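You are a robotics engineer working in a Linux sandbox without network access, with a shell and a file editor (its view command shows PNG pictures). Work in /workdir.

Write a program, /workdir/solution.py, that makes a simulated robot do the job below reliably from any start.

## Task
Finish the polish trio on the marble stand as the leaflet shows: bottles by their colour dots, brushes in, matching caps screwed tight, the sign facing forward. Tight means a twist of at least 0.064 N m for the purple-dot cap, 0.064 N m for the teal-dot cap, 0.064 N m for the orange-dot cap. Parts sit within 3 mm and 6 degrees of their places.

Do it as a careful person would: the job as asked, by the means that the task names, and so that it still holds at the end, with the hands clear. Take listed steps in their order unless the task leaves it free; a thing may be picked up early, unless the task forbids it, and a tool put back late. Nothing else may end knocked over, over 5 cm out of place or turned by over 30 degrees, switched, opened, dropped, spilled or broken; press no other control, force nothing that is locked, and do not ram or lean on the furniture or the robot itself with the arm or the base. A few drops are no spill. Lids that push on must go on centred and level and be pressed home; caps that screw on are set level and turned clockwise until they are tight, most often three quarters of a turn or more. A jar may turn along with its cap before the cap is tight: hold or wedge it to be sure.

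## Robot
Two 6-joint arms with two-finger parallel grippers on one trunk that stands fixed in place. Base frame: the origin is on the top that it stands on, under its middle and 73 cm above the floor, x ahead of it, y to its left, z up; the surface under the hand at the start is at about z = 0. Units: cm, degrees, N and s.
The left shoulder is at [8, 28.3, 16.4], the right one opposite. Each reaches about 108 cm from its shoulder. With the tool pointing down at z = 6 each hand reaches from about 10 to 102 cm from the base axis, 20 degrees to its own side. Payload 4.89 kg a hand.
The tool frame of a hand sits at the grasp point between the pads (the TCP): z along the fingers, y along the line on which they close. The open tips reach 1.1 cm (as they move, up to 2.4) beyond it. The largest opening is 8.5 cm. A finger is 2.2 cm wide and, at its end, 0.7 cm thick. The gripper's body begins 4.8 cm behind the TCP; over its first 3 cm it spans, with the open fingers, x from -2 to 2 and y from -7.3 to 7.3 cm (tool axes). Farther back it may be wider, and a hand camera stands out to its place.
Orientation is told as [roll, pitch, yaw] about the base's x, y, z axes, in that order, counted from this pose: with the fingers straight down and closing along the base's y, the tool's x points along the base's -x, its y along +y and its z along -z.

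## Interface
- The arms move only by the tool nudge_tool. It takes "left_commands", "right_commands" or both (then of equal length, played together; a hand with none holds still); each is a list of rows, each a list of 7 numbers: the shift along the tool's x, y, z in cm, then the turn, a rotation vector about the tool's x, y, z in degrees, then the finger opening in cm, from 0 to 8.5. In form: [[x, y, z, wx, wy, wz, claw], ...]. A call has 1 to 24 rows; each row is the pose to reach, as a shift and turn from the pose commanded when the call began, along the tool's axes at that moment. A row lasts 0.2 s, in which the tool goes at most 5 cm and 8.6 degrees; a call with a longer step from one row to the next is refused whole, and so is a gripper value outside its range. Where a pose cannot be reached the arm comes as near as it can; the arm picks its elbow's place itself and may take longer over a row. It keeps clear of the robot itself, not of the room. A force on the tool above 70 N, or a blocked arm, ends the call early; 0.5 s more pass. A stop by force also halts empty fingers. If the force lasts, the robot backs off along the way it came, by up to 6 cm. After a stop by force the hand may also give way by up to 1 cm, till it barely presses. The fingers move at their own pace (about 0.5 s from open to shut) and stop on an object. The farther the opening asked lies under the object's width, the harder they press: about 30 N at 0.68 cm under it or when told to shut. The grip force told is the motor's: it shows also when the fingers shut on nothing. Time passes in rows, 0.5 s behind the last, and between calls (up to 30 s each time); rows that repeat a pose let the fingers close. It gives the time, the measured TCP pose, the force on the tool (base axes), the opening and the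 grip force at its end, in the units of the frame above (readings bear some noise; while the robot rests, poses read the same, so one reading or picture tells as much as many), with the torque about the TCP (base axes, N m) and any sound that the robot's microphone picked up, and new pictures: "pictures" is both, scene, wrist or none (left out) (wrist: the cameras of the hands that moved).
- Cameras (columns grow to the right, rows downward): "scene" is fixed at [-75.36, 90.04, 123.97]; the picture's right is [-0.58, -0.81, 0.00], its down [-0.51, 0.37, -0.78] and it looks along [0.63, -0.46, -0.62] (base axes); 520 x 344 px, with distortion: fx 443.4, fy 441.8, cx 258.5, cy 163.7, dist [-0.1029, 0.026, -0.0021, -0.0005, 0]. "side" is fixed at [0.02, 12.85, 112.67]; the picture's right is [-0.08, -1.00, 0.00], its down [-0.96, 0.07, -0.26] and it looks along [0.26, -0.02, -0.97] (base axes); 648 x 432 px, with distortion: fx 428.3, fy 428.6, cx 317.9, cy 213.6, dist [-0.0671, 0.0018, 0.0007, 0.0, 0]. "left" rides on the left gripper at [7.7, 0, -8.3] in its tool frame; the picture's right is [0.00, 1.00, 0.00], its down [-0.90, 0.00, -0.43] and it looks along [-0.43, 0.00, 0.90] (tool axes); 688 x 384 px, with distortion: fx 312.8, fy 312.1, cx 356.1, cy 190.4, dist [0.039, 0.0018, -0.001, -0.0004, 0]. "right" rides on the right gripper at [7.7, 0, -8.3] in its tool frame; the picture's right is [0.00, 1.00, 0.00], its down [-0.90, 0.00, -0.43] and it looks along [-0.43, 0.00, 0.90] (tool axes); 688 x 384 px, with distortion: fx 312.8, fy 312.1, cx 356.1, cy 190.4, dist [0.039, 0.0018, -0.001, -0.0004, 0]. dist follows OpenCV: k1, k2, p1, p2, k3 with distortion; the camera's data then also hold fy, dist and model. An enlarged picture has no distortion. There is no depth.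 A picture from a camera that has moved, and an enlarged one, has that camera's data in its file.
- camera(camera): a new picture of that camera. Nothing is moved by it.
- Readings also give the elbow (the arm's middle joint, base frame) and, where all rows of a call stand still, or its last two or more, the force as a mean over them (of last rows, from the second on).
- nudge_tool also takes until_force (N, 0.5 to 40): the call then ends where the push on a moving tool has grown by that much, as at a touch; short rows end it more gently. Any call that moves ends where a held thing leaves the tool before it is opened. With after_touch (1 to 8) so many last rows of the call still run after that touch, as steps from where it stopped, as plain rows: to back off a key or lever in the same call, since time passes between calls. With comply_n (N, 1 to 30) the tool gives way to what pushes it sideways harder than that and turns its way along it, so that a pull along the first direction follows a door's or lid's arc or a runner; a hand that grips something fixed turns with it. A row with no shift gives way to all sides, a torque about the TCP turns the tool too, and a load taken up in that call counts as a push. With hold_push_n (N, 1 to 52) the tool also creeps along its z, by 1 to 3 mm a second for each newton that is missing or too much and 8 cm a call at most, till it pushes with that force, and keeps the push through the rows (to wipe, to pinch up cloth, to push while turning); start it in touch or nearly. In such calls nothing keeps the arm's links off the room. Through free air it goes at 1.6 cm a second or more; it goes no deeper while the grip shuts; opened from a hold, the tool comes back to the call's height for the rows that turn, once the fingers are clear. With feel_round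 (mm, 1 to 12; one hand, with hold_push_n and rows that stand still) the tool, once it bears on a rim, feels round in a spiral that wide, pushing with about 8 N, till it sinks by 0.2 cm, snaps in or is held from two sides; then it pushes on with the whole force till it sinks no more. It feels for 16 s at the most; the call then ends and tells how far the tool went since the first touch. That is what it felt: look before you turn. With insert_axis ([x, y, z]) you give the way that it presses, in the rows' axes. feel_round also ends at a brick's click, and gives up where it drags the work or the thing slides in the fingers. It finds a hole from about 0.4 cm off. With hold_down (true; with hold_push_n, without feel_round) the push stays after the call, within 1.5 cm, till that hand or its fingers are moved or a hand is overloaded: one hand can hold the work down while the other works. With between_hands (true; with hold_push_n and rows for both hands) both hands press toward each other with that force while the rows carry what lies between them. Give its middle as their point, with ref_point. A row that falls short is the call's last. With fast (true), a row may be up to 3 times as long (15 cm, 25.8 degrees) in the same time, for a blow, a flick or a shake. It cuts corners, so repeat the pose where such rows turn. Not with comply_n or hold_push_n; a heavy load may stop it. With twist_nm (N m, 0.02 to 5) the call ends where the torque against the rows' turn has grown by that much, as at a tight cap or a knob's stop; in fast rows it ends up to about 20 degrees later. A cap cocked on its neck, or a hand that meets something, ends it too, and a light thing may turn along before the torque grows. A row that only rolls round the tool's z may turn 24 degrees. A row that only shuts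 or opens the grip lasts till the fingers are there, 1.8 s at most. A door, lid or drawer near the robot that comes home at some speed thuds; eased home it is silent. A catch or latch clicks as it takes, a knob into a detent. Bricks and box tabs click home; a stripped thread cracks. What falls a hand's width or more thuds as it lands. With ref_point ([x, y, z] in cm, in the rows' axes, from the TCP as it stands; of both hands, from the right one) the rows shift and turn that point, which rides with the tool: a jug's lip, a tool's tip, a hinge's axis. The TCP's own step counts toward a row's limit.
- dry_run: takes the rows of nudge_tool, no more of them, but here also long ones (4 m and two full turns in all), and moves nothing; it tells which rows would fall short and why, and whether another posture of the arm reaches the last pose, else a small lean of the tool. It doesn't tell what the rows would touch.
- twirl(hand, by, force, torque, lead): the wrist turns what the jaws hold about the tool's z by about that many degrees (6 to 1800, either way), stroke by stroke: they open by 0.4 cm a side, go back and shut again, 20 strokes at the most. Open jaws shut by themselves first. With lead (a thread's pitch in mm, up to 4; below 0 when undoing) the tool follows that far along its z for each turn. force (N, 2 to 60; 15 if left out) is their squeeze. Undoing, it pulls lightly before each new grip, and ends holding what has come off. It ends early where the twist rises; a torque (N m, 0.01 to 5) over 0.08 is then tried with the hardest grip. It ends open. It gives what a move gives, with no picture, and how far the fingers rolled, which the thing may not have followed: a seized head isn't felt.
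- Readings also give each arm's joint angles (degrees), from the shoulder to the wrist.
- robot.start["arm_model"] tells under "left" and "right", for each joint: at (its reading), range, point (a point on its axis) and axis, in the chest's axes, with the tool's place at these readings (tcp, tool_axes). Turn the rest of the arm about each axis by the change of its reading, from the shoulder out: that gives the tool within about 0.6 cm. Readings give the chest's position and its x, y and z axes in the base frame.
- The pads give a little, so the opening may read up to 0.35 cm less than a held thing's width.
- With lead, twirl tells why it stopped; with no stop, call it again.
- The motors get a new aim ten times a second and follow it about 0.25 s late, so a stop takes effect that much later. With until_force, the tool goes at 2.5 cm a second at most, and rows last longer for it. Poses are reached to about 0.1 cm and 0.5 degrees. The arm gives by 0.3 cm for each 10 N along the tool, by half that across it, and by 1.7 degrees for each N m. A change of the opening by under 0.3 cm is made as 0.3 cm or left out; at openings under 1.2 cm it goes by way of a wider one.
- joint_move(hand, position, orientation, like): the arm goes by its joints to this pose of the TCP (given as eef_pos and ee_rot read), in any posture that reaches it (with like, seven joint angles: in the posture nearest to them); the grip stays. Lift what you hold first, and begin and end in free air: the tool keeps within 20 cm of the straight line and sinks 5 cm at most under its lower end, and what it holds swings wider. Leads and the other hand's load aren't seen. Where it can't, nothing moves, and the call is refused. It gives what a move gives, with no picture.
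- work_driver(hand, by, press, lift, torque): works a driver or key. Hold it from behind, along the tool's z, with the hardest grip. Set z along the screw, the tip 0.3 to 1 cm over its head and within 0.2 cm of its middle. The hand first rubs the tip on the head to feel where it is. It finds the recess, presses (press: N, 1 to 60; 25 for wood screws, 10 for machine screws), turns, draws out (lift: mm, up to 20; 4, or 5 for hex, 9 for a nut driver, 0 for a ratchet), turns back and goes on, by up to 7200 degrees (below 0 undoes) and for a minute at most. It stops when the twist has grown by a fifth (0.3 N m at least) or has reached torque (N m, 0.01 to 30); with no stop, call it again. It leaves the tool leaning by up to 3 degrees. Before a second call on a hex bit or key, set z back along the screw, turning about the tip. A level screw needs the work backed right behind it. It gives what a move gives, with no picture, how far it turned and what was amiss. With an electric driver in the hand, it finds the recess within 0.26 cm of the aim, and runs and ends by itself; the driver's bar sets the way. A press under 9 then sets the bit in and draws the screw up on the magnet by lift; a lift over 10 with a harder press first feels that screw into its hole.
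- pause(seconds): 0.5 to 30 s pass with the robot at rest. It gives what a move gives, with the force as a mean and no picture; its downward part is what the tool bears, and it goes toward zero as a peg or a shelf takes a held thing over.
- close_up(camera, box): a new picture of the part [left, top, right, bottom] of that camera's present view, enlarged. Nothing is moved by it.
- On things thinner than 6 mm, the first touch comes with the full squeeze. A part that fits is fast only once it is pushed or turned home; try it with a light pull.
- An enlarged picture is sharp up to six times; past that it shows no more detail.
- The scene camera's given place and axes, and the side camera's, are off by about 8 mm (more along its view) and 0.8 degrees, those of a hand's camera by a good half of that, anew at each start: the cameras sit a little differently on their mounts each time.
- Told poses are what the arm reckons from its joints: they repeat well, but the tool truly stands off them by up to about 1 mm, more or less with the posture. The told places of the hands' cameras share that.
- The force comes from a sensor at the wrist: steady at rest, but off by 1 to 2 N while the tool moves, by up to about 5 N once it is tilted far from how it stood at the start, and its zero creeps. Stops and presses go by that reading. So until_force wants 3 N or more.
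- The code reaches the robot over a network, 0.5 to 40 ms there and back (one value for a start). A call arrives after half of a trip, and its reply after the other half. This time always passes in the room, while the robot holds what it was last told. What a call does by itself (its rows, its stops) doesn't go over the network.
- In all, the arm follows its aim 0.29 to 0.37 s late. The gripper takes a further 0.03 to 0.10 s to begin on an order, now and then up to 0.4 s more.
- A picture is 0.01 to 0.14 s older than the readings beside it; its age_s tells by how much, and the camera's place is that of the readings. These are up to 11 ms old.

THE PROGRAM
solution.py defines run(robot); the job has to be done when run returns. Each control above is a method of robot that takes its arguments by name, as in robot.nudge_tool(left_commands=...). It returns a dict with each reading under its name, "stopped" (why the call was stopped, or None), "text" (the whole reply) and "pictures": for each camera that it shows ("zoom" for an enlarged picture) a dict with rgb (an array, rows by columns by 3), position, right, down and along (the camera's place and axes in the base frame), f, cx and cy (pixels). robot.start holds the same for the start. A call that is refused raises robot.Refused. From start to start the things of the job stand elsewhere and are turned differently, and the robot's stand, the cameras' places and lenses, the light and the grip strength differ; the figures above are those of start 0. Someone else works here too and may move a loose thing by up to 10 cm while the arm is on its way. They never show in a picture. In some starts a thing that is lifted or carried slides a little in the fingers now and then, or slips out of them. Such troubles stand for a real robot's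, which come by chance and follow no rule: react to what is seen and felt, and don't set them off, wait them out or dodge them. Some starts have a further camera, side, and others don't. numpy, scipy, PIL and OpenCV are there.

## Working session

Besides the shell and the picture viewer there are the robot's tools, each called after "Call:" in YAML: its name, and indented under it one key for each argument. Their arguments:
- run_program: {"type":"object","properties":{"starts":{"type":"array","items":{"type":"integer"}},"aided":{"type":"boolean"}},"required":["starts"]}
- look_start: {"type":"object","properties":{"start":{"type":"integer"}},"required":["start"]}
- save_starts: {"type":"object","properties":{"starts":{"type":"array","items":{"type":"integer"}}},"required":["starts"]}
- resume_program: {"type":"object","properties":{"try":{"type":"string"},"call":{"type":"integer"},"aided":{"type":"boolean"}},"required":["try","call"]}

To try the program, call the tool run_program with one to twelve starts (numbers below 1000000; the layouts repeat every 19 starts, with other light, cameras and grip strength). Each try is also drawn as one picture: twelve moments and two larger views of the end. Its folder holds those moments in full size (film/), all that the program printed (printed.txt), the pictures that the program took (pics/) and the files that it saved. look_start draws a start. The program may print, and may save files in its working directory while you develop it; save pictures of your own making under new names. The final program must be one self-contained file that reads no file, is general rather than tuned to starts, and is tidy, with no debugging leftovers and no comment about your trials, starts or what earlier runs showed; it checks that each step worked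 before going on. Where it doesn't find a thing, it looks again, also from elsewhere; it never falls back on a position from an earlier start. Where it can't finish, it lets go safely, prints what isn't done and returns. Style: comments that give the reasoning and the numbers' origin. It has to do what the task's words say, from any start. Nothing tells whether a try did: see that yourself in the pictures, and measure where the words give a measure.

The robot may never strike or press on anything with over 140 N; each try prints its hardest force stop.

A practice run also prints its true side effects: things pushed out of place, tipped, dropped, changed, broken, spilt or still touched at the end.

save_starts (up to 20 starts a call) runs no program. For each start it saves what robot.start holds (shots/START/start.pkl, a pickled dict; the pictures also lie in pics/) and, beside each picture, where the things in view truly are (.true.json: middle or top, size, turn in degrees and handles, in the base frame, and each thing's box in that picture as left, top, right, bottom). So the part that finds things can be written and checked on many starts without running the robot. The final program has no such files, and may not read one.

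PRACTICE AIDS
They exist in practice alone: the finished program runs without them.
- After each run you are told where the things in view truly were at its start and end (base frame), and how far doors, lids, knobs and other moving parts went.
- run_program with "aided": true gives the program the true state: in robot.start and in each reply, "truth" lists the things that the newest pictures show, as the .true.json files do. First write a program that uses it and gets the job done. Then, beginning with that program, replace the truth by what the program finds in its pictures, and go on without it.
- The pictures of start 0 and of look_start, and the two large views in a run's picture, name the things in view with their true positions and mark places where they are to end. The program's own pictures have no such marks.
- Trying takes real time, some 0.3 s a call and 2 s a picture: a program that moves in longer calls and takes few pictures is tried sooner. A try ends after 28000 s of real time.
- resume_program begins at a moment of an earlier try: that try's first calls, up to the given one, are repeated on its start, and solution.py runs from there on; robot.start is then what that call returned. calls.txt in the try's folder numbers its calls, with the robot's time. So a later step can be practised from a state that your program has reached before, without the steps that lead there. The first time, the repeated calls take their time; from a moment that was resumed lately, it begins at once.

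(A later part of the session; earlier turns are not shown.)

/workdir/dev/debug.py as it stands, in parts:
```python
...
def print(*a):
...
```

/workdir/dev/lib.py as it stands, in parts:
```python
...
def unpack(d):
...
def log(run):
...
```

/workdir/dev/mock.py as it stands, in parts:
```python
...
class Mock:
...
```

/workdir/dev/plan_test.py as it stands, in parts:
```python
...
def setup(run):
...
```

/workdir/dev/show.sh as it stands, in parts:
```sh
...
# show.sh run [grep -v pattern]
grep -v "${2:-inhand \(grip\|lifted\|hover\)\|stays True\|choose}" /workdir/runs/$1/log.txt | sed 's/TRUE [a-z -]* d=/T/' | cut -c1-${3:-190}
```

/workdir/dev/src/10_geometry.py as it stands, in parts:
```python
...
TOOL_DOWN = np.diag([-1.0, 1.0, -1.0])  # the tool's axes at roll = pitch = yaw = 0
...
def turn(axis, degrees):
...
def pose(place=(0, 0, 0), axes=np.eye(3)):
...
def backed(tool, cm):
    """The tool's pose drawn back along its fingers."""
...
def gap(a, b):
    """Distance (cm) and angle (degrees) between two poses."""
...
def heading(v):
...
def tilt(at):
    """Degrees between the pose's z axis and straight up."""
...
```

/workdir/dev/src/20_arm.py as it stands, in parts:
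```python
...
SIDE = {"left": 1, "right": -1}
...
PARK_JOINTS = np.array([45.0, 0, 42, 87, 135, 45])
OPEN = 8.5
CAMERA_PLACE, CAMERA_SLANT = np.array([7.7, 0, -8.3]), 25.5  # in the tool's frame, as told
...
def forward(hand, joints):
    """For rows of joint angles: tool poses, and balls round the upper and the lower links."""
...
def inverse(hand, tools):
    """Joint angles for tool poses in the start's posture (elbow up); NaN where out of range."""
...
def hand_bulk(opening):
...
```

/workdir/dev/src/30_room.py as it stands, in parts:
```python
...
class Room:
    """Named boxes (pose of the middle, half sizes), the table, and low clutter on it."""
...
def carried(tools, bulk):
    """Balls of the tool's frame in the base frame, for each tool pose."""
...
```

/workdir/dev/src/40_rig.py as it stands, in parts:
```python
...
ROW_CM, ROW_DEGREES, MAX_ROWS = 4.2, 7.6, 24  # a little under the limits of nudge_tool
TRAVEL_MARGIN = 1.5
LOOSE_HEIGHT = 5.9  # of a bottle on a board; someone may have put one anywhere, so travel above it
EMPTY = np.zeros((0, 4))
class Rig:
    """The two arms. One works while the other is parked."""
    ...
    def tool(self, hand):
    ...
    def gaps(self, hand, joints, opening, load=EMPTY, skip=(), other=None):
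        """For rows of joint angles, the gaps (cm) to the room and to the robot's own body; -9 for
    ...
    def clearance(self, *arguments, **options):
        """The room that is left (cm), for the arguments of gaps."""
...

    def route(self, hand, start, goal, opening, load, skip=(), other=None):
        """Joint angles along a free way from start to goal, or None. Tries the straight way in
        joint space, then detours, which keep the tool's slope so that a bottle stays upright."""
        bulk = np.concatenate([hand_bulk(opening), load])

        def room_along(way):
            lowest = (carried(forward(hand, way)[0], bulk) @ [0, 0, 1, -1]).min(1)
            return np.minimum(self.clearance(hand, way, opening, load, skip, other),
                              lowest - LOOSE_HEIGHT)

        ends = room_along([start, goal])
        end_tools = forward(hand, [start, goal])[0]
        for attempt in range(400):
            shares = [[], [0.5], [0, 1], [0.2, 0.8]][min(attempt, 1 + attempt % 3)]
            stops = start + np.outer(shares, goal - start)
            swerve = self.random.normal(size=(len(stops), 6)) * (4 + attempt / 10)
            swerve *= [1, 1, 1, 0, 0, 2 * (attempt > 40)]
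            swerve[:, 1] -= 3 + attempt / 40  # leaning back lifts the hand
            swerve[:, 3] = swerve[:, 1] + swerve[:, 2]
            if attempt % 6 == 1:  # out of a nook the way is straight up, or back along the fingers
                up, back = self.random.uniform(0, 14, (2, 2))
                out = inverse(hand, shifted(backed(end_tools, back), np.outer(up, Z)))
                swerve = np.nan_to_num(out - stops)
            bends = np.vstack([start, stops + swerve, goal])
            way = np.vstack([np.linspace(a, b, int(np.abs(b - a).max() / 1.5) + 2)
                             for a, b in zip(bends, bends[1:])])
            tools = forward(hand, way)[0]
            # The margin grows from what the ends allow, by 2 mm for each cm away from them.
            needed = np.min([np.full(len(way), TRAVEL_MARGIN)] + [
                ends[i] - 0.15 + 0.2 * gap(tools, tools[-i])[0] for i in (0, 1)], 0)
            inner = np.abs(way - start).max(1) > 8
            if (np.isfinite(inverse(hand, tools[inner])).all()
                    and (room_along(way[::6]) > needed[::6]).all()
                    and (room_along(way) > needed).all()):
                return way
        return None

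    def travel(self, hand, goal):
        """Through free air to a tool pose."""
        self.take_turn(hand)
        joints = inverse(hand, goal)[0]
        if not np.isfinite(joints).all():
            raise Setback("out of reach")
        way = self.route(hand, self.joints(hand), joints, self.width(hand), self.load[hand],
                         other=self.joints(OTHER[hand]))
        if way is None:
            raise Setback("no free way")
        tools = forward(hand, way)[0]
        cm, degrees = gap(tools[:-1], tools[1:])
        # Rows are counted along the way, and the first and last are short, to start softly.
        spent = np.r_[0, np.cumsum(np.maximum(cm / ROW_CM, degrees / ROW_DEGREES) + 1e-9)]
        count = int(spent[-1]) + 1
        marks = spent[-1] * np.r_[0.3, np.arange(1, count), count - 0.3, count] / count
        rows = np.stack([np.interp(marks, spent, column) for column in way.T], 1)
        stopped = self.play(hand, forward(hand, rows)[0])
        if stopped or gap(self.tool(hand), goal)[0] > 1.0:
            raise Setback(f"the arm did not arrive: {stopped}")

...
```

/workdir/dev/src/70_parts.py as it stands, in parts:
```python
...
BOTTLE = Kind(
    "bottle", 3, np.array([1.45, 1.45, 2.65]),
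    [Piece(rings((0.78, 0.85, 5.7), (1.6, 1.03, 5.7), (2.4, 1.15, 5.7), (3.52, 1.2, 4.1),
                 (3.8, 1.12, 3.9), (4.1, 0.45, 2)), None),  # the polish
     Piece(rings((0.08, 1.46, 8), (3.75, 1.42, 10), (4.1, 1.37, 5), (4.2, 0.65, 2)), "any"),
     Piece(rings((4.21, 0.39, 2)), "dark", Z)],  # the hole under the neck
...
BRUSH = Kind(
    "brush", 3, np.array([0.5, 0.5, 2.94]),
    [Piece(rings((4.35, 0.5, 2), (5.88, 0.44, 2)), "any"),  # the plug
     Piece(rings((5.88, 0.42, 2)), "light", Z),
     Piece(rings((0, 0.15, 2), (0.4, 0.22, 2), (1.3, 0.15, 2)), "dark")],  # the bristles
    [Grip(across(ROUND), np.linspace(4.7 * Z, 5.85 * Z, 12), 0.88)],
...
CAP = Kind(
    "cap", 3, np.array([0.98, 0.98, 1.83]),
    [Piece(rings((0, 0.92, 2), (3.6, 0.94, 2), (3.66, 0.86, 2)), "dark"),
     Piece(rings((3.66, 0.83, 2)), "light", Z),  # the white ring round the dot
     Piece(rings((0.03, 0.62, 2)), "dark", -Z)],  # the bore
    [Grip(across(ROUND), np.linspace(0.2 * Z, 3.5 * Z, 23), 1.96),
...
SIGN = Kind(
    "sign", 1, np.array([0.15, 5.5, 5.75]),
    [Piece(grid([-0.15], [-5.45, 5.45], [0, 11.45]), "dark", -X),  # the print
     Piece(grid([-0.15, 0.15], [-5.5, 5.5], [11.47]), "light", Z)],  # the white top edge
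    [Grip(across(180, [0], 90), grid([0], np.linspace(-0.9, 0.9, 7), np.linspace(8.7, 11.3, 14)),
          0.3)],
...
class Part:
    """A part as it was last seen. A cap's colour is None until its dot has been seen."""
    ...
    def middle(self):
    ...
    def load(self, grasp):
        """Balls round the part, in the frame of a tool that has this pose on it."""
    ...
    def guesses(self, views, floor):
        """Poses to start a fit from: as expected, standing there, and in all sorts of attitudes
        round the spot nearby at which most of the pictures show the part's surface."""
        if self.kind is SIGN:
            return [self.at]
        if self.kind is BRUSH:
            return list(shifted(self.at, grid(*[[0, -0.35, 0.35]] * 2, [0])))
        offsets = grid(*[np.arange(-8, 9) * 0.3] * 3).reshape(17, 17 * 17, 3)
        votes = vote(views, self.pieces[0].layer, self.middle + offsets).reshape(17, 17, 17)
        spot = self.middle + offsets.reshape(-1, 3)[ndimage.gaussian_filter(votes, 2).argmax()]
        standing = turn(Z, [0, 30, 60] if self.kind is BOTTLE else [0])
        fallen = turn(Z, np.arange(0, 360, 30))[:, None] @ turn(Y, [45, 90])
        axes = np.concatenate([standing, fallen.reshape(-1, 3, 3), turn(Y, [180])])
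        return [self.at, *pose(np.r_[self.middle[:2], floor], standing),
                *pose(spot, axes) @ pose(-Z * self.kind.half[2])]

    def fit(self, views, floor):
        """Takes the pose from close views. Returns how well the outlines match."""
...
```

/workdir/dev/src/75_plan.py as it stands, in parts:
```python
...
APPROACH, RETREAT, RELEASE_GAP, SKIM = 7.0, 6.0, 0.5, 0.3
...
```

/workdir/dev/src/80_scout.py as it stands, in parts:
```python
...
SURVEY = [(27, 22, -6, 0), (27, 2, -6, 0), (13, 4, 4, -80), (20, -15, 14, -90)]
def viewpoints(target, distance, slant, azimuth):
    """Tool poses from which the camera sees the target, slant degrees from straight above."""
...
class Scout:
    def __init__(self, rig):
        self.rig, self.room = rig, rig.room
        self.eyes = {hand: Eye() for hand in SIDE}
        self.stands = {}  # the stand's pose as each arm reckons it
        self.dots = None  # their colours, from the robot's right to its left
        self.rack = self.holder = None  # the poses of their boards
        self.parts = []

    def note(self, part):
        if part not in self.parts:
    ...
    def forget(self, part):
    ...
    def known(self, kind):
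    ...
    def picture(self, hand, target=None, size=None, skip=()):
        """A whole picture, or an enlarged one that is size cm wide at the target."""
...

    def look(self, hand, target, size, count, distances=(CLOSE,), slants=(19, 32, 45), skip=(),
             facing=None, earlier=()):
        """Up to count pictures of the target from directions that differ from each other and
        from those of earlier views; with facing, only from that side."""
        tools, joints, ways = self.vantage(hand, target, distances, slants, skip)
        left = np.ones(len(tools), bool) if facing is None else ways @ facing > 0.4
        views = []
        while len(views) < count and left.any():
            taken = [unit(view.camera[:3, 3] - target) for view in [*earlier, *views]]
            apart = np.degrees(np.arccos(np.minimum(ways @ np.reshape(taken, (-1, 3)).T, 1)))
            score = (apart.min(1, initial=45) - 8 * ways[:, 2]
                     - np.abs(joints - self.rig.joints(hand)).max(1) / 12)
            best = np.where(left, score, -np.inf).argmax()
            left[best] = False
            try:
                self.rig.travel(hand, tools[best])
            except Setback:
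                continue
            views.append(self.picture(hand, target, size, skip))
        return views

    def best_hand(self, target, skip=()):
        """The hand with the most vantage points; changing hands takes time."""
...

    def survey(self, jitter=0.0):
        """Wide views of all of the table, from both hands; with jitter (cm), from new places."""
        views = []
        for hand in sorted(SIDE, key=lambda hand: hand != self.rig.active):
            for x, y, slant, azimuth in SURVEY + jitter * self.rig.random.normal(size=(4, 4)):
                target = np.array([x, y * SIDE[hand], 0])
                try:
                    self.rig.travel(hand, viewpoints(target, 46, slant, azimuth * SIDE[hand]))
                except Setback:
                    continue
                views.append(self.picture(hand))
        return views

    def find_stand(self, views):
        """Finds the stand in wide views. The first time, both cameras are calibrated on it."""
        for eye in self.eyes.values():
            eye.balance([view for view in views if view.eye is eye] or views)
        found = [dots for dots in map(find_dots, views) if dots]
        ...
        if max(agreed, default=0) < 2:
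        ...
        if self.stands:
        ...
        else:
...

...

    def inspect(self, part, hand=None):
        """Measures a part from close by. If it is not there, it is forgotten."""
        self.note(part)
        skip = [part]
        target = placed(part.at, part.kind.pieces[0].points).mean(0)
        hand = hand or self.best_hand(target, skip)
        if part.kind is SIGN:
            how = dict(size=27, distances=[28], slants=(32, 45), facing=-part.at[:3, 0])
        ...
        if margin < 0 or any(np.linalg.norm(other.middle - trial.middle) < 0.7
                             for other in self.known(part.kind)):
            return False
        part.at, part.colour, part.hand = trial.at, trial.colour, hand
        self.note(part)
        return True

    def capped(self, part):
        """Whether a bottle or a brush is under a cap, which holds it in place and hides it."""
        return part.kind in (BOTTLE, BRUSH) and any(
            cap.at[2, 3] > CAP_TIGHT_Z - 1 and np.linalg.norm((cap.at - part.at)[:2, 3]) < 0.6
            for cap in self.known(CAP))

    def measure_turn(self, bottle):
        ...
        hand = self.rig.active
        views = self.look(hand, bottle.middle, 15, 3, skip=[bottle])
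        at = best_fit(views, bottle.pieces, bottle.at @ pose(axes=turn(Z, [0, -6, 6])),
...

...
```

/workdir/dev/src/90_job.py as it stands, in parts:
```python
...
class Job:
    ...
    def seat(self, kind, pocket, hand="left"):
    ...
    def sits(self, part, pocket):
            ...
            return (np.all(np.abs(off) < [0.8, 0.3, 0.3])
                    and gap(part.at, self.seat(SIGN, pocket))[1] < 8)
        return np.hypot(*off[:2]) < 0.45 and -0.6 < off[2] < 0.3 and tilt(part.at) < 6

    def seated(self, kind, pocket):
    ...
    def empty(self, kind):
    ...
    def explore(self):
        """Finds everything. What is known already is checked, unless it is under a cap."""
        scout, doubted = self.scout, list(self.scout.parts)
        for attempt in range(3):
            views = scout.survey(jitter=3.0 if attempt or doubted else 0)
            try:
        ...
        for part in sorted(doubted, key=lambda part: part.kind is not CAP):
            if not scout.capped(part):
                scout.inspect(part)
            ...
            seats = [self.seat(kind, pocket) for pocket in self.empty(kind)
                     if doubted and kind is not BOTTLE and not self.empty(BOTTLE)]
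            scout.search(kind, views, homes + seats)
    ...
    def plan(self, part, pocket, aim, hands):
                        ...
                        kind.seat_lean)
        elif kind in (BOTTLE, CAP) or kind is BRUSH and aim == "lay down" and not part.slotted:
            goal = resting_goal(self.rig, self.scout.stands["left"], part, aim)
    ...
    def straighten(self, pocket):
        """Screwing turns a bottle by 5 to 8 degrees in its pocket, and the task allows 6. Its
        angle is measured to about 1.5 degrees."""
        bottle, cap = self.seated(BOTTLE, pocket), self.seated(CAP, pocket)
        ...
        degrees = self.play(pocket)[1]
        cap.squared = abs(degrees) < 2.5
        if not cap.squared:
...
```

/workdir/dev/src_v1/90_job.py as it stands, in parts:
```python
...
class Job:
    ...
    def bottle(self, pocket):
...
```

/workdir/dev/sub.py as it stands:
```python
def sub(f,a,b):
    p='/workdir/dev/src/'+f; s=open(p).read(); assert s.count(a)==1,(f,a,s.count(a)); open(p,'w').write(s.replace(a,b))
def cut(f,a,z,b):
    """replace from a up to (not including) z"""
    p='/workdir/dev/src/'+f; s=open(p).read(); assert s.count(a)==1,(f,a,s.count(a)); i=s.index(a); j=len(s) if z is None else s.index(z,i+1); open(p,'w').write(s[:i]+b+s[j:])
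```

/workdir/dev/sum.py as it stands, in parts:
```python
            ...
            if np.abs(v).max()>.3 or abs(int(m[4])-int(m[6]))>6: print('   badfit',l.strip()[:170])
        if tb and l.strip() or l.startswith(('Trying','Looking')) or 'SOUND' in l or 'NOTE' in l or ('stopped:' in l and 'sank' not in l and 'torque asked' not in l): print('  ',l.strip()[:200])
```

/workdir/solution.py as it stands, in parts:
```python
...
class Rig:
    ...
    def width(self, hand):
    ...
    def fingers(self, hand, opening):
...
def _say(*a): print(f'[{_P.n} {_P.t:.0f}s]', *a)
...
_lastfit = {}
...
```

```bash
cd /workdir; grep -n -B3 -A3 "leant" runs/023_start33/log.txt | cut -c1-150; grep -B4 -A2 "no free way" runs/023_start28/log.txt | sed 's/TRUE [a-z -]* d=/T/'| cut -c1-170; cat > /tmp/t.py <<'EOF'
exec(open('/workdir/dev/lib.py').read())
L=log('023_start33')
cam=pose(CAMERA_PLACE, turn(Y, -CAMERA_SLANT) @ turn(Z, 90))
for e in L:
    if 1420<e['n']<1445 and 'views' in e:
        print(e['tag'],e['n'])
        for v in e['views']:
            t=v['told']@np.linalg.inv(cam); j=inverse('right',t)[0]
            if np.isfinite(j[0]):
                _,u,l=forward('right',j); print('  ',t[:3,3],j,'elbow',l[0,2,:3],'wrist',l[0,12,:3])
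EOF
python3 /tmp/t.py; sed -n 1425,1432p runs/023_start33/calls.txt
```

```text
317-[1415 2926s]    fit brush n=3 q=0.26 mid=[ 38.23 -19.78   5.32] tilt=0 yaw=0.0 0.6s TRUE polish brush d=[-10.73   5.88  -0.02] yaw 49.0 tilt 0
318-[1415 2926s] searched brush ['brush']
319-Trying again: no bottle is in reach
320:   [1429] NOTE the right forearm leant on something, up to 4 N
321-[1432 2954s] survey 8
322-[1438 2960s]    follow right calls=6 moved=[ 0.03 -0.08] yaw 32.55 TRUE d=[0.05 0.12] yaw -57.0
323-[1438 2960s] stand ['orange', 'teal', 'purple'] {'right': (array([25.25, -8.82,  0.03]), np.float64(32.55)), 'left': (array([25.25, -8.78,  0.  ])
[179 390s] MOVE teal bottle -> stand up right score=3.41 lean 47/45 open 4.9 grasp [-1.44  0.    2.97] target [ 14. -12.   0.]
[182 401s]    stays True off=0.07 q=0.97 T[-0.06  0.01  0.02] yaw -180.0 tilt 90
[196 435s]    lowered short=-0.02 force=[-1.0, 0.6, 1.7]
[204 451s]    fit teal bottle n=3 q=0.96 mid=[14.02 -5.99  1.48] tilt=93 yaw=172.3 0.8s T[-0.02 -0.01  0.02] yaw 180.0 tilt 90
Trying again: the teal bottle: no free way
[204 451s] choose 4.5s ('teal bottle', 0, 'stand up', 'right')
[204 451s] MOVE teal bottle -> stand up right score=2.84 lean 33/60 open 4.9 grasp [-1.54  0.    2.99] target [14.  0.  0.]
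--
[612 1591s]    fit orange cap n=3 q=0.88 mid=[ 25.08 -10.61   7.57] tilt=0 yaw=0.0 1.0s T[-0.08  0.01 -0.07] yaw -178.0 tilt 0
[612 1591s] choose 10.2s ('teal cap', 0, 'stand up', 'right')
[612 1591s] MOVE teal cap -> stand up right score=3.43 lean 45/45 open 4.0 grasp [-1.83  0.    3.68] target [14.  0.  0.]
[619 1632s]    fit teal cap n=3 q=0.94 mid=[ 14.11 -12.06   1.02] tilt=90 yaw=0.3 0.7s T[-0.11 -0.04 -0.02] yaw 90.0 tilt 90
Trying again: the teal cap: no free way
[619 1632s] choose 10.1s ('teal cap', 0, 'stand up', 'right')
[619 1632s] MOVE teal cap -> stand up right score=2.75 lean 45/45 open 4.0 grasp [-1.83  0.    3.68] target [16. 12.  0.]
[627 1668s]    fit teal cap n=3 q=0.95 mid=[ 14.1  -12.06   0.98] tilt=90 yaw=-179.7 0.8s T[-0.1  -0.04  0.02] yaw 90.0 tilt 90
Trying again: the teal cap: no free way
[627 1668s] choose 15.4s ('teal cap', 0, 'stand up', 'right')
[627 1668s] MOVE teal cap -> stand up right score=1.83 lean 45/45 open 4.0 grasp [-1.83  0.    3.68] target [14.  0.  0.]
survey 1432
   [39.08 21.09 35.2 ] [45.67 42.06 29.59 54.14 73.13 41.86] elbow [ 25.39 -21.15  47.95] wrist [51.4   5.47 60.29]
   [37.9   1.57 35.37] [34.19 14.37 70.47 64.85 78.79 28.14] elbow [ 14.33 -35.5   57.57] wrist [ 46.62 -13.55  61.1 ]
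   [ 9.54  0.11 35.6 ] [ 60.37 -22.74 111.88 103.49  79.67 144.07] elbow [ -2.73 -55.93  55.6 ] wrist [ 16.65 -21.86  56.19]
   [ 25.33 -15.69  35.75] [ 25.18 -29.69 110.75  83.49  84.82 116.92] elbow [-13.35 -50.32  53.32] wrist [ 21.7  -33.85  59.41]
   [ 39.84 -17.52  35.01] [13.42  0.21 86.64 62.75 83.93 13.87] elbow [  5.99 -41.28  58.9 ] wrist [ 44.06 -32.2   61.05]
   [34.25 -3.36 34.87] [30.41  6.03 81.37 65.05 76.55 29.31] elbow [  9.5  -39.14  58.66] wrist [ 43.27 -19.31  60.44]
   [11.99 -8.39 35.97] [ 60.07 -17.46 100.91  74.04  94.31 -24.43] elbow [ -0.97 -52.7   56.94] wrist [ 18.46 -18.95  61.41]
   [19.67  5.59 35.23] [ 58.12  -2.03  91.19  89.04  89.7  -30.2 ] elbow [  4.61 -42.91  58.87] wrist [25.31 -9.63 59.45]
fit 1444
   [21.96 -4.07 19.7 ] [ 48.22 -10.37 121.84 111.68  90.07   3.21] elbow [  0.38 -47.24  58.21] wrist [ 24.69 -20.03  43.86]
   [18.36 -1.62 18.98] [ 68.04   1.08 113.46 103.6  113.8  115.13] elbow [  5.65 -41.    58.89] wrist [18.98 -7.92 42.61]
   [22.2  -3.18 19.57] [ 49.98  -1.34 111.5   97.24  92.   170.67] elbow [  4.83 -42.31  58.89] wrist [ 28.49 -14.13  45.38]
1425 2946.7 s nudge_tool
1426 2946.7 s camera
1427 2948.6 s nudge_tool
1428 2948.6 s camera
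1429 2952.1 s nudge_tool
1430 2952.1 s camera
1431 2953.9 s nudge_tool
1432 2953.9 s camera
```

```bash
cd /workdir; cat > /tmp/t.py <<'EOF'
import sys; sys.argv=['x']
exec(open('/workdir/dev/plan_test.py').read())
J=setup('023_start28'); L=log('023_start28'); rig=J.rig
cam=pose(CAMERA_PLACE, turn(Y, -CAMERA_SLANT) @ turn(Z, 90))
# survey poses vs pessimistic wall
R0=Rig(Mock(0),Room())
for h in SIDE:
    for x,y,s,a in SURVEY:
        t=viewpoints(np.array([x,y*SIDE[h],0]),46,s,a*SIDE[h]); j=inverse(h,t); print(h,j[0],R0.gaps(h,j,OPEN),forward(h,j)[2][0,2,:3])
for p in list(J.scout.parts):
    if p.kind in (BOTTLE,CAP): J.scout.forget(p)
e=[e for e in L if e['tag']=='fit' and e['n']==619][0]
part=Part(CAP,'teal',e['at']); part.hand='right'; J.scout.note(part)
start=inverse('right',e['views'][-1]['told']@np.linalg.inv(cam))[0]
plan=J.plan(part,0,'stand up',['right']); tool=backed(part.at@plan.grasp,APPROACH); goal=inverse('right',tool)[0]
print(start,goal,plan.opening,tool[:3,3],tool[:3,2],tool[:3,0])
print(rig.gaps('right',[start,goal],4))
for s in (start,PARK_JOINTS):
    for k in range(3):
        t=time.time(); w=rig.route('right',s,goal,4,EMPTY); print(w is not None,round(time.time()-t,1))
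way=np.linspace(start,goal,15); print(np.c_[way,np.transpose(rig.gaps('right',way,4)),np.isfinite(inverse('right',forward('right',way)[0])[:,0])])
EOF
python3 /tmp/t.py
```

```text
left [ 9.24 -8.11 94.29 61.47 86.11  8.38] (array([9.]), array([6.15])) [-0.03 42.27 58.48]
left [31.57  8.34 78.52 65.19 77.22 29.11] (array([9.]), array([6.15])) [10.89 38.18 58.45]
left [ 63.07  -5.05  90.66  71.23  94.32 -16.39] (array([9.]), array([6.15])) [ 3.68 45.02 58.74]
left [ 62.03   8.07  78.87  82.52  92.34 -27.88] (array([9.]), array([6.15])) [ 8.18 36.41 58.48]
right [ 9.24 -8.11 94.29 61.47 86.11  8.38] (array([1.53]), array([6.15])) [ -0.03 -42.27  58.48]
right [31.57  8.34 78.52 65.19 77.22 29.11] (array([5.62]), array([6.15])) [ 10.89 -38.18  58.45]
right [ 63.07  -5.05  90.66  71.23  94.32 -16.39] (array([-1.22]), array([6.15])) [  3.68 -45.02  58.74]
right [ 62.03   8.07  78.87  82.52  92.34 -27.88] (array([7.39]), array([6.15])) [  8.18 -36.41  58.48]
[  12.27  -42.36  151.44  100.77   65.03 -109.4 ] [ 94.88   0.71 147.63 143.69 135.27  96.53] 3.96 [  7.25 -12.1    7.75] [ 0.71  0.   -0.7 ] [-0.7  -0.   -0.71]
(array([7.36, 2.72]), array([3.46, 2.86]))
False 1.6
False 1.5
False 1.6
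False 1.7
False 1.8
False 1.7
[[  12.27  -42.36  151.44  100.77   65.03 -109.4     7.36    3.46    1.  ]
 [  18.17  -39.28  151.16  103.83   70.05  -94.7     6.13    4.23    1.  ]
 [  24.07  -36.21  150.89  106.9    75.06  -79.99    4.25    5.35    1.  ]
 [  29.97  -33.13  150.62  109.97   80.08  -65.28    2.85    6.15    1.  ]
 [  35.87  -30.05  150.35  113.03   85.1   -50.57    1.95    6.15    1.  ]
 [  41.77  -26.98  150.08  116.1    90.12  -35.86    1.53    6.15    1.  ]
 [  47.67  -23.9   149.8   119.16   95.13  -21.15    1.59    6.15    1.  ]
 [  53.57  -20.83  149.53  122.23  100.15   -6.44    2.11    6.15    1.  ]
 [  59.47  -17.75  149.26  125.29  105.17    8.27    3.05    6.15    1.  ]
 [  65.37  -14.67  148.99  128.36  110.18   22.98    2.71    6.15    1.  ]
 [  71.27  -11.6   148.72  131.42  115.2    37.69    2.04    5.34    1.  ]
 [  77.18   -8.52  148.44  134.49  120.22   52.4     2.1     3.76    1.  ]
 [  83.08   -5.45  148.17  137.55  125.24   67.11    2.78    3.35    1.  ]
 [  88.98   -2.37  147.9   140.62  130.25   81.82    2.78    3.94    1.  ]
 [  94.88    0.71  147.63  143.69  135.27   96.53    2.72    2.86    1.  ]]
```

```bash
cd /workdir; cp dev/src/40_rig.py /tmp/40_old.py; cat > /tmp/e4.py <<'EOF'
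import sys; sys.path.insert(0,'/workdir/dev')
from sub import *
cut('40_rig.py','''    def route(self''','''    def travel(self''','''    def route(self, hand, start, goal, opening, load, skip=(), other=None):
        """Joint angles along a free way from start to goal, or None. Where the straight way in
        joint space is barred, random detours grow from both ends till two of them meet."""
        bulk = np.concatenate([hand_bulk(opening), load])

        def room_along(way):
            lowest = (carried(forward(hand, way)[0], bulk) @ [0, 0, 1, -1]).min(1)
            return np.minimum(self.clearance(hand, way, opening, load, skip, other),
                              lowest - LOOSE_HEIGHT)

        ends = list(zip(room_along([start, goal]), forward(hand, [start, goal])[0]))

        def leg(a, b):
            way = np.linspace(a, b, int(np.abs(b - a).max() / 1.5) + 2)
            tools = forward(hand, way)[0]
            # The margin grows from what the ends allow, by 2 mm for each cm away from them.
            needed = np.minimum(TRAVEL_MARGIN, np.min(
                [room - 0.15 + 0.2 * gap(tools, tool)[0] for room, tool in ends], 0))
            inner = np.abs(way - start).max(1) > 8
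            free = (np.isfinite(inverse(hand, tools[inner])).all()
                    and all((room_along(way[::n]) > needed[::n]).all() for n in (6, 1)))
            return way if free else None

        trees = [start[None]], [goal[None]]
        for attempt in range(500):
            mine, theirs = trees[attempt % 2], trees[1 - attempt % 2]
            if attempt:
                stem = mine[self.random.integers(len(mine))]
                stop = self.detour(hand, stem[-1], theirs[0][0])
                twig = leg(stem[-1], stop) if np.isfinite(stop).all() else None
                if twig is None:
                    continue
                mine.append(np.vstack([stem, twig]))
            nearest = min(theirs, key=lambda way: np.abs(way[-1] - mine[-1][-1]).max())
            link = leg(mine[-1][-1], nearest[-1])
            if link is not None:
                return np.vstack([mine[-1], link, nearest[::-1]])[::-1 if attempt % 2 else 1]
        return None

    def detour(self, hand, start, goal):
        """Joint angles part of the way to the goal and from there up, back along the fingers and
        aside. The tool keeps its slope, so that a bottle stays upright."""
        share, up, back, aside = self.random.uniform(size=4) ** [2, 1, 2, 2]
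        tool = backed(forward(hand, start + 0.6 * share * (goal - start))[0][0], 10 * back)
        swerve = aside * self.random.normal(size=4)
        return inverse(hand, pose(tool[:3, 3] + 12 * up * Z + 8 * swerve[:3],
                                  turn(Z, 25 * swerve[3]) @ tool[:3, :3]))[0]

''')
cut('80_scout.py','''    def survey(self''','''    def find_stand(self''','''    def survey(self, jitter):
        """Wide views of all of the table, from both hands. They are varied by jitter (cm and
        degrees), and by more where the arm would have no room."""
        views, spread = [], np.linspace(jitter, 8, 60)[:, None]
        for hand in sorted(SIDE, key=lambda hand: hand != self.rig.active):
            for view in SURVEY:
                x, y, slant, azimuth = (view + spread * self.rig.random.normal(size=(60, 4))).T
                tools = viewpoints(np.c_[x, y * SIDE[hand], 0 * x], 46, slant, azimuth * SIDE[hand])
                free = self.rig.clearance(hand, inverse(hand, tools), OPEN) > TRAVEL_MARGIN
                if free.any() and self.go(hand, tools[free][0]):
                    views.append(self.picture(hand))
        return views

''')
sub('80_scout.py','''            try:
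                self.rig.travel(hand, tools[best])
            except Setback:
                continue
            views.append(self.picture(hand, target, size, skip))
        return views
''','''            if self.go(hand, tools[best]):
                views.append(self.picture(hand, target, size, skip))
        return views
''')
sub('80_scout.py','''    def look(self, hand''','''    def go(self, hand, tool):
        """Whether the hand got there. If not, another view will do."""
        try:
            self.rig.travel(hand, tool)
        except Setback:
            return False
        return True

    def look(self, hand''')
sub('90_job.py','''jitter=3.0 if attempt or doubted else 0)''','''jitter=3 if attempt or doubted else 0)''')
EOF
python3 /tmp/e4.py; cat > /tmp/t.py <<'EOF'
import sys; sys.argv=['x']
exec(open('/workdir/dev/plan_test.py').read())
NewRig=Rig; S=Setback,Lost; exec(open('/tmp/40_old.py').read()); OldRig=Rig; Rig=NewRig; Setback,Lost=S
cam=pose(CAMERA_PLACE, turn(Y, -CAMERA_SLANT) @ turn(Z, 90))
for run in ['023_start28','023_start25']:
    J=setup(run); rig=J.rig; old=OldRig(Mock(0),J.room); rng=np.random.default_rng(1); res=[]
    for i in range(60):
        h=list(SIDE)[i%2]; ends=[]
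        while len(ends)<2:
            t=pose([rng.uniform(5,36),rng.uniform(-35,30),rng.uniform(6,14)],turn(Z,rng.uniform(0,360))@turn(Y,rng.uniform(-55,55))@TOOL_DOWN)
            j=inverse(h,t)
            if rig.clearance(h,j,4)[0]>.5: ends.append(j[0])
        row=[]
        for r in (old,rig):
            t=time.time(); w=r.route(h,*ends,4,EMPTY)
            if w is not None:
                T=forward(h,w)[0]; cm,dg=gap(T[:-1],T[1:]); assert np.allclose(w[0],ends[0]) and np.allclose(w[-1],ends[1])
            row+=[w is not None,time.time()-t,np.nan if w is None else np.maximum(cm/ROW_CM,dg/ROW_DEGREES).sum()]
        res.append(row)
    print(run,np.nanmean(res,0),np.nanmax(res,0))
EOF
python3 /tmp/t.py
```

```text
023_start28 [ 1.    0.05 23.05  1.    0.04 20.56] [ 1.    0.1  52.6   1.    0.09 43.89]
023_start25 [ 0.98  0.16 22.81  1.    0.06 21.11] [ 1.    3.06 44.05  1.    0.56 52.7 ]
```

```bash
cd /workdir; cat > /tmp/e5.py <<'EOF'
import sys; sys.path.insert(0,'/workdir/dev')
from sub import *
sub('70_parts.py','''        if self.kind is SIGN:
            return [self.at]
''','''        if self.kind is SIGN:  # it leans either way in its slot, or not at all
            upright = pose(self.at[:3, 3], turn(Z, heading(self.at[:3, 0])))
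            return list(upright @ pose(axes=turn(Y, [0, -4.5, 4.5])))
''')
sub('80_scout.py','''        self.parts = []
''','''        self.parts = []
        self.missed = []  # tall parts that were not seen again, and may be there all the same
''')
cut('80_scout.py','''    def inspect(self, part''','''        target = placed''','''    def inspect(self, part, hand=None):
        """Measures a part from close by. If it is not seen, it is forgotten; but the arms keep
        clear of where a tall one was till all of its kind have been found."""
        tall = part in self.parts and part.middle[2] + part.kind.half[2] > LOOSE_HEIGHT + 1
        self.note(part)
        skip = [part, *self.missed]
''')
sub('80_scout.py','''                             for other in self.known(part.kind)):
            return False
        part.at, part.colour, part.hand = trial.at, trial.colour, hand
        self.note(part)
        return True
''','''                             for other in self.known(part.kind)):
            if tall:
                self.missed.append(part)
                self.room.boxes[part] = part.box
            return False
        part.at, part.colour, part.hand = trial.at, trial.colour, hand
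        self.note(part)
        for other in self.missed:
            if len(self.known(other.kind)) >= other.kind.count:
                self.forget(other)
        return True
''')
sub('80_scout.py','''self.look(hand, bottle.middle, 15, 3, skip=[bottle])''','''self.look(hand, bottle.middle, 15, 4, skip=[bottle])''')
sub('90_job.py','''        cap.squared = abs(degrees) < 2.5''','''        cap.squared = abs(degrees) < 2''')
sub('90_job.py','''        angle is measured to about 1.5 degrees."""''','''        angle is measured to about 1 degree, and to 3 at worst."""''')
sub('90_job.py','''What is known already is checked, unless it is under a cap."""''','''What is known already is checked, unless it is screwed shut."""''')
sub('90_job.py','''            if not scout.capped(part):''','''            if not (part.tight or scout.capped(part)):''')
sub('90_job.py','''                     if doubted and kind is not BOTTLE and not self.empty(BOTTLE)]''','''                     if doubted and (kind is SIGN or self.seated(BOTTLE, pocket))]''')
EOF
python3 /tmp/e5.py; cat > /tmp/t.py <<'EOF'
import sys; sys.argv=['x']
exec(open('/workdir/dev/plan_test.py').read())
J=setup('023_start28'); L=log('023_start28'); rig=J.rig
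s=np.array([12.27,-42.36,151.44,100.77,65.03,-109.4]); g=np.array([94.88,0.71,147.63,143.69,135.27,96.53])
for p in list(J.scout.parts):
    if p.kind in (BOTTLE,CAP): J.scout.forget(p)
for a in (s,PARK_JOINTS):
    for k in range(3):
        t=time.time(); w=rig.route('right',a,g,4,EMPTY); print(w is not None and len(w),round(time.time()-t,1),end='; ')
print()
for run in sorted(glob.glob('runs/023_*'))+sorted(glob.glob('runs/017_*')):
    for e in log(run.split('/')[1]):
        if e['tag']=='fit' and e['kind']=='sign' and e['true'] and np.linalg.norm(np.array(e['true']['centre'])[:2]-e['guess'][:2,3])<2.5:
            p=Part(SIGN,None,e['guess']); q=p.fit([unpack(v) for v in e['views']],0)
            d=np.array(e['true']['centre'])-p.middle
            if q<.7 or np.abs(d).max()>.15 or e['q']<.6: print(run[5:],e['n'],'old %.2f new %.2f'%(e['q'],q),d,round(tilt(p.at),1),e['true']['tilt'])
EOF
python3 /tmp/t.py
```

```text
201 0.4; 145 0.1; 179 2.3; False 2.5; False 2.0; 122 1.6; 
023_start30 552 old 0.87 new 0.87 [0.04 0.01 0.18] 1.5 2
023_start33 582 old 0.44 new 0.84 [-0.07  0.09 -0.08] 7.0 5
023_start33 584 old 0.39 new 0.81 [ 0.01  0.06 -0.08] 6.3 5
023_start33 586 old 0.37 new 0.80 [ 0.01  0.06 -0.08] 6.3 5
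017_start35 583 old 0.99 new 0.89 [-0.17  0.03 -0.02] 1.1 0
```

```bash
cd /workdir; cat > /tmp/e6.py <<'EOF'
import sys; sys.path.insert(0,'/workdir/dev')
from sub import *
sub('70_parts.py','''            return list(upright @ pose(axes=turn(Y, [0, -4.5, 4.5])))''','''            return [self.at, *upright @ pose(axes=turn(Y, [0, -4.5, 4.5]))]''')
sub('90_job.py','''self.seat(SIGN, pocket))[1] < 8)''','''self.seat(SIGN, pocket))[1] < 10)''')
sub('90_job.py','''        elif kind in (BOTTLE, CAP) or kind is BRUSH and aim == "lay down" and not part.slotted:''','''        elif kind in (BOTTLE, CAP):''')
EOF
python3 /tmp/e6.py
cat > dev/fault.py <<'EOF'
# ---- injected faults
_count = {}
_travel, _play = Rig.travel, Rig.play
def _ftravel(s, h, g):
    if len(s.load[h]) and 'held' in _lastfit:
        k = _lastfit['held'][0].kind.name; _count[k] = _count.get(k, 0) + 1
        _count['now'] = (k, _count[k]) in (('bottle', 1), ('bottle', 4), ('cap', 2))
    try: return _travel(s, h, g)
    finally: _count['now'] = False
def _fplay(s, h, poses, **g):
    if _count.get('now'):
        _count['now'] = False
        _play(s, h, poses[:max(1, int(len(poses) * s.random.uniform(.1, .9)))], **g)
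        a = s.asked[h]; s.fingers(h, s.width(h) + 1.2); s.fingers(h, a)
        _say('FAULT drop at', s.tool(h)[:3, 3]); return 'the held thing left the tool'
    return _play(s, h, poses, **g)
Rig.travel, Rig.play = _ftravel, _fplay
_act = Rig.act
def _fact(s, control, **k):
    if control == 'twirl' and not _count.get('tw'):
        _count['tw'] = 1; _act(s, control, **dict(k, by=150)); _say('FAULT twirl')
        return 'the twist at the wrist rose to the torque asked for'
    return _act(s, control, **k)
Rig.act = _fact
EOF
dev/build.sh debug; cat dev/fault.py >> solution.py; sed -i "s/'NOTE' in l or/'NOTE' in l or 'FAULT' in l or/" dev/sum.py
```

```text
2029 ../solution.py
```

Call:
run_program:
  starts: [33,20,21]
  aided: true

```text
start 33: the program ran to its end; ended at 2333 s after 1107 calls; force stops 0; side effects: none; picture: runs/024_start33/film.png
truly, at the start (base frame, cm): open polish bottle middle [35.8, 14.7, 3.3], turned 99.0 degrees; polish brush middle [40.0, -16.7, 4.4], turned -92.0 degrees; open polish bottle middle [34.7, 21.9, 3.3], turned 125.0 degrees; polish brush middle [39.8, -20.9, 4.4], turned -92.0 degrees; open polish bottle middle [19.4, 26.0, 2.7], turned -47.0 degrees; polish brush middle [39.7, -25.1, 4.4], turned -92.0 degrees; header sign middle [42.2, 19.4, 6.4], turned -95.0 degrees; purple-dot cap middle [35.4, -17.9, 1.6], turned -157.0 degrees; teal-dot cap middle [15.1, -13.5, 1.0], turned -6.0 degrees; orange-dot cap middle [41.9, -32.8, 1.0], turned -71.0 degrees; leaflet middle [58.3, -9.3, 13.3], turned -93.0 degrees; leaflet middle [58.3, 61.5, 13.3], turned -90.0 degrees; swatch stick middle [39.8, 39.8, 1.8], turned -89.0 degrees; swatch stick middle [36.2, 39.8, 1.8], turned -90.0 degrees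; knurled knob middle [38.5, 52.5, 0.7], turned -90.0 degrees; swatch stick middle [32.6, 39.8, 1.8], turned -91.0 degrees
truly, at the end (base frame, cm): open polish bottle middle [29.9, 5.7, 4.1], turned 90.0 degrees; polish brush middle [29.9, 5.7, 5.3], turned -47.0 degrees; open polish bottle middle [29.9, 0.0, 4.1], turned 90.0 degrees; polish brush middle [30.0, -5.5, 5.3], turned -85.0 degrees; open polish bottle middle [30.0, -5.6, 4.1], turned 179.0 degrees; polish brush middle [30.0, -0.1, 5.3], turned -42.0 degrees; header sign middle [33.9, 0.0, 7.2], turned -90.0 degrees; purple-dot cap middle [29.9, 5.7, 7.5], turned -123.0 degrees; teal-dot cap middle [29.9, 0.0, 7.5], turned -64.0 degrees; orange-dot cap middle [30.0, -5.6, 7.5], turned -108.0 degrees
truly, parts that move: window sash turns from 0 (shut) to 80 (open) degrees: 0 at the start, 0 to 0 on the way, 0 at the end
The polish trio is finished.

start 20: the program ran to its end; ended at 2251 s after 1095 calls; force stops 0; side effects: none; picture: runs/024_start20/film.png
truly, at the start (base frame, cm): open polish bottle middle [28.6, 12.3, 3.3], turned -81.0 degrees; open polish bottle middle [26.9, 23.6, 3.3], turned -175.0 degrees; open polish bottle middle [21.7, 10.6, 3.3], turned -155.0 degrees; header sign middle [35.5, 16.4, 6.4], turned -89.0 degrees; purple-dot cap middle [35.5, -16.4, 1.3], turned 146.0 degrees; teal-dot cap middle [19.3, -17.0, 1.0], turned -96.0 degrees; orange-dot cap middle [26.6, -38.3, 1.0], turned 78.0 degrees; leaflet middle [58.4, 56.5, 13.3], turned -90.0 degrees; leaflet middle [56.6, -0.8, 13.3], turned -86.0 degrees; swatch stick middle [39.9, 34.8, 1.8], turned -89.0 degrees; knurled knob middle [38.5, 47.5, 0.7], turned -90.0 degrees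; swatch stick middle [36.3, 34.8, 1.8], turned -90.0 degrees; spacer collar middle [41.0, 56.5, 0.5], turned -90.0 degrees; swatch stick middle [32.6, 34.8, 1.8], turned -91.0 degrees; stick rest middle [31.0, 35.0, 0.8], turned -90.0 degrees; swatch stick middle [29.4, 34.8, 1.8], turned -89.0 degrees
truly, at the end (base frame, cm): open polish bottle middle [30.0, 0.6, 4.1], turned 0.0 degrees; polish brush middle [30.0, 0.6, 5.3], turned -49.0 degrees; open polish bottle middle [30.0, -5.0, 4.1], turned 179.0 degrees; polish brush middle [30.0, -10.5, 5.3], turned -73.0 degrees; open polish bottle middle [29.9, -10.6, 4.1], turned 179.0 degrees; polish brush middle [30.0, -5.0, 5.3], turned -75.0 degrees; header sign middle [33.9, -5.0, 7.2], turned -90.0 degrees; purple-dot cap middle [30.0, 0.6, 7.5], turned -164.0 degrees; teal-dot cap middle [30.0, -5.0, 7.5], turned 89.0 degrees; orange-dot cap middle [29.9, -10.6, 7.5], turned 162.0 degrees
The polish trio is finished.

start 21: the program ran to its end; ended at 1817 s after 846 calls; force stops 0; side effects: none; picture: runs/024_start21/film.png
truly, at the start (base frame, cm): open polish bottle middle [31.2, 13.9, 3.3], turned 172.0 degrees; polish brush middle [39.4, -21.9, 4.4], turned -83.0 degrees; open polish bottle middle [33.5, 22.3, 3.3], turned -94.0 degrees; polish brush middle [40.0, -26.0, 4.4], turned -83.0 degrees; open polish bottle middle [18.3, 13.4, 2.7], turned 169.0 degrees; polish brush middle [40.5, -30.2, 4.4], turned -83.0 degrees; header sign middle [41.6, 18.4, 6.4], turned -88.0 degrees; purple-dot cap middle [34.6, -16.3, 1.0], turned 123.0 degrees; teal-dot cap middle [28.3, -27.6, 2.5], turned -83.0 degrees; orange-dot cap middle [7.8, -22.4, 1.0], turned -139.0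 degrees; leaflet middle [59.3, -3.0, 13.3], turned -88.0 degrees; leaflet middle [58.4, 56.5, 13.3], turned -90.0 degrees; swatch stick middle [39.9, 34.8, 1.8], turned -89.0 degrees; marble bottle stand middle [31.0, -5.0, 1.4], turned -90.0 degrees; swatch stick middle [36.3, 34.8, 1.8], turned -90.0 degrees; brush rack middle [35.0, -26.7, 2.9], turned -83.0 degrees
truly, at the end (base frame, cm): open polish bottle middle [30.0, 0.6, 4.1], turned -91.0 degrees; polish brush middle [30.0, 0.6, 5.3], turned -39.0 degrees; open polish bottle middle [30.1, -4.9, 4.1], turned -90.0 degrees; polish brush middle [30.0, -10.7, 5.3], turned -80.0 degrees; open polish bottle middle [30.0, -10.6, 4.1], turned 177.0 degrees; polish brush middle [30.0, -4.9, 5.3], turned -68.0 degrees; header sign middle [34.0, -5.1, 7.2], turned -90.0 degrees; purple-dot cap middle [30.0, 0.6, 7.5], turned -79.0 degrees; teal-dot cap middle [30.1, -4.9, 7.5], turned 53.0 degrees; orange-dot cap middle [30.0, -10.6, 7.5], turned -150.0 degrees
The polish trio is finished.
```

```bash
cd /workdir
python3 dev/sum.py 024 | cut -c1-230
```

```text
== 024_start20 (L1) moves=20 feel=2 adjust=['teal 4.5', 'orange 3.7', 'purple 6.4'] surveys=6 rolled=[150, -280, 510, 541, 557] [1095 2251s] END cpu 178 ['The polish trio is finished.']
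   [94 171s] FAULT drop at [29.24  8.45 13.28]
   Trying again: the purple bottle is gone: the arm did not arrive: the held thing left the tool
   [246 447s] FAULT drop at [29.53 -0.39 17.59]
   Trying again: the purple bottle is gone: the arm did not arrive: the held thing left the tool
   Trying again: the purple bottle is gone: it is no longer where it was
   [608 1174s] FAULT drop at [28.68 -4.99 14.95]
   Trying again: the teal cap is gone: the arm did not arrive: the held thing left the tool
   badfit [713 1338s]    fit cap n=3 q=0.84 mid=[19.1   5.95  0.55] tilt=90 yaw=-8.8 0.6s TRUE teal-dot cap d=[0.4  0.25 0.45] yaw -98.0 tilt 90
   [837 1579s] FAULT twirl
   Trying again: the orange cap: it does not sit in its place
   [856] twirl: fingers rolled: -280.0 | strokes: 3 | stopped: it has come off its thread and is still held
== 024_start21 (L2) moves=19 feel=1 adjust=['teal 5.5', 'orange 2.8', 'purple 4.2', 'sign by 0.0'] surveys=3 rolled=[150, -190, -7, 558, 551, 558] [846 1817s] END cpu 160 ['The polish trio is finished.']
   [100 170s] FAULT drop at [31.14 10.63 13.22]
   Trying again: the purple bottle: the arm did not arrive: the held thing left the tool
   Trying again: the orange bottle is gone: it is no longer where it was
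   [271 467s] FAULT drop at [31.44  9.88 13.  ]
   Trying again: the purple bottle is gone: the arm did not arrive: the held thing left the tool
   [491 944s] FAULT twirl
   Trying again: the teal cap: it does not sit in its place
   [510] twirl: fingers rolled: -190.0 | strokes: 2 | stopped: it has come off its thread and is still held
   [515 994s] FAULT drop at [30.04 -5.01 15.45]
   Trying again: the teal cap: the arm did not arrive: the held thing left the tool
== 024_start33 (L14) moves=21 feel=0 adjust=['teal 3.4', 'orange 3.5', 'purple 3.1'] surveys=7 rolled=[150, -290, 513, 559, 542] [1107 2333s] END cpu 222 ['The polish trio is finished.']
   [101 196s] FAULT drop at [31.31  5.85 20.4 ]
   Trying again: the purple bottle is gone: the arm did not arrive: the held thing left the tool
   Looking again: the stand was not seen
   Looking again: the stand was not seen
   Looking again: the stand was not seen
   [301 555s] FAULT drop at [28.61  4.62 13.53]
   Trying again: the purple bottle is gone: the arm did not arrive: the held thing left the tool
   [563 1120s] FAULT drop at [21.13  0.96 13.03]
   Trying again: the purple cap is gone: the arm did not arrive: the held thing left the tool
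   badfit [670 1292s]    fit cap n=3 q=0.77 mid=[23.47  3.49  0.69] tilt=100 yaw=165.6 0.7s TRUE purple-dot cap d=[0.23 0.21 0.31] yaw -98.0 tilt 90
   badfit [672 1296s]    fit cap n=4 q=0.83 mid=[23.43  3.46  0.76] tilt=99 yaw=164.4 0.7s TRUE purple-dot cap d=[0.27 0.24 0.24] yaw -98.0 tilt 90
   [804 1550s] FAULT twirl
   Trying again: the teal cap: it does not sit in its place
   [825] twirl: fingers rolled: -290.0 | strokes: 3 | stopped: it has come off its thread and is still held
```

```bash
cd /workdir; ls; ls runs | head -20; ls runs/001*/ runs/001*/pics runs/002*/pics 2>/dev/null | head -70; python3 - <<'EOF'
import json
T=json.load(open('/workdir/shots/0/pics/000_side.true.json')) if __import__('os').path.exists('/workdir/shots/0/pics/000_side.true.json') else None
import glob; print(glob.glob('/workdir/shots/0/**/*',recursive=True))
T=T if isinstance(T,list) else (T or {}).get('things',T)
for t in (T or []):
    if 'bottle' in str(t.get('name')) or 'sign' in str(t.get('name')): print(t)
EOF
```

```text
dev
pics
runs
shots
solution.py
start0
002_start13
003_start0
004_start0
005_start0
006_start0
007_start0
008_start0
009_start0
009_start12
009_start13
009_start4
009_start8
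009_start9
010_start1
010_start15
010_start16
010_start17
010_start2
010_start5
010_start6
runs/002_start13/pics:
000_left.json
000_left.png
000_right.json
000_right.png
000_scene.json
000_scene.png
000_side.json
000_side.png
['/workdir/shots/0/start.pkl', '/workdir/shots/0/pics', '/workdir/shots/0/pics/000_scene.png', '/workdir/shots/0/pics/000_left.json', '/workdir/shots/0/pics/000_left.png', '/workdir/shots/0/pics/000_side.true.json', '/workdir/shots/0/pics/000_scene.json', '/workdir/shots/0/pics/000_scene.true.json', '/workdir/shots/0/pics/000_right.true.json', '/workdir/shots/0/pics/000_right.png', '/workdir/shots/0/pics/000_left.true.json', '/workdir/shots/0/pics/000_side.json', '/workdir/shots/0/pics/000_right.json', '/workdir/shots/0/pics/000_side.png']
{'name': 'open polish bottle', 'centre': [37.3, 9.6, 3.1], 'size': [2.9, 2.9, 5.3], 'yaw': -32.0, 'tilt': 18, 'foot_top_z': [-0.1, 6.3], 'box': [311, 180, 328, 195]}
{'name': 'open polish bottle', 'centre': [31.5, 22.3, 3.3], 'size': [2.9, 2.9, 5.3], 'yaw': 110.0, 'tilt': 0, 'foot_top_z': [0.6, 5.9], 'box': [267, 204, 281, 220]}
{'name': 'open polish bottle', 'centre': [15.3, 12.0, 2.7], 'size': [2.9, 2.9, 5.3], 'yaw': -84.0, 'tilt': 0, 'foot_top_z': [0.0, 5.3], 'box': [312, 264, 324, 278]}
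{'name': 'header sign', 'centre': [41.1, 18.4, 6.4], 'size': [11.0, 0.3, 11.5], 'yaw': -85.0, 'tilt': 0, 'foot_top_z': [0.6, 12.1], 'box': [263, 160, 307, 180]}
{'name': 'marble bottle stand', 'centre': [31.0, -5.0, 1.4], 'size': [19.0, 8.8, 2.8], 'yaw': -90.0, 'tilt': 0, 'foot_top_z': [0.0, 2.8], 'box': [340, 187, 414, 227]}
{'name': 'bottle board', 'centre': [34.1, 17.9, 1.3], 'size': [15.0, 20.0, 2.6], 'yaw': -85.0, 'tilt': 0, 'foot_top_z': [0.0, 2.6], 'box': [259, 165, 324, 243]}
```

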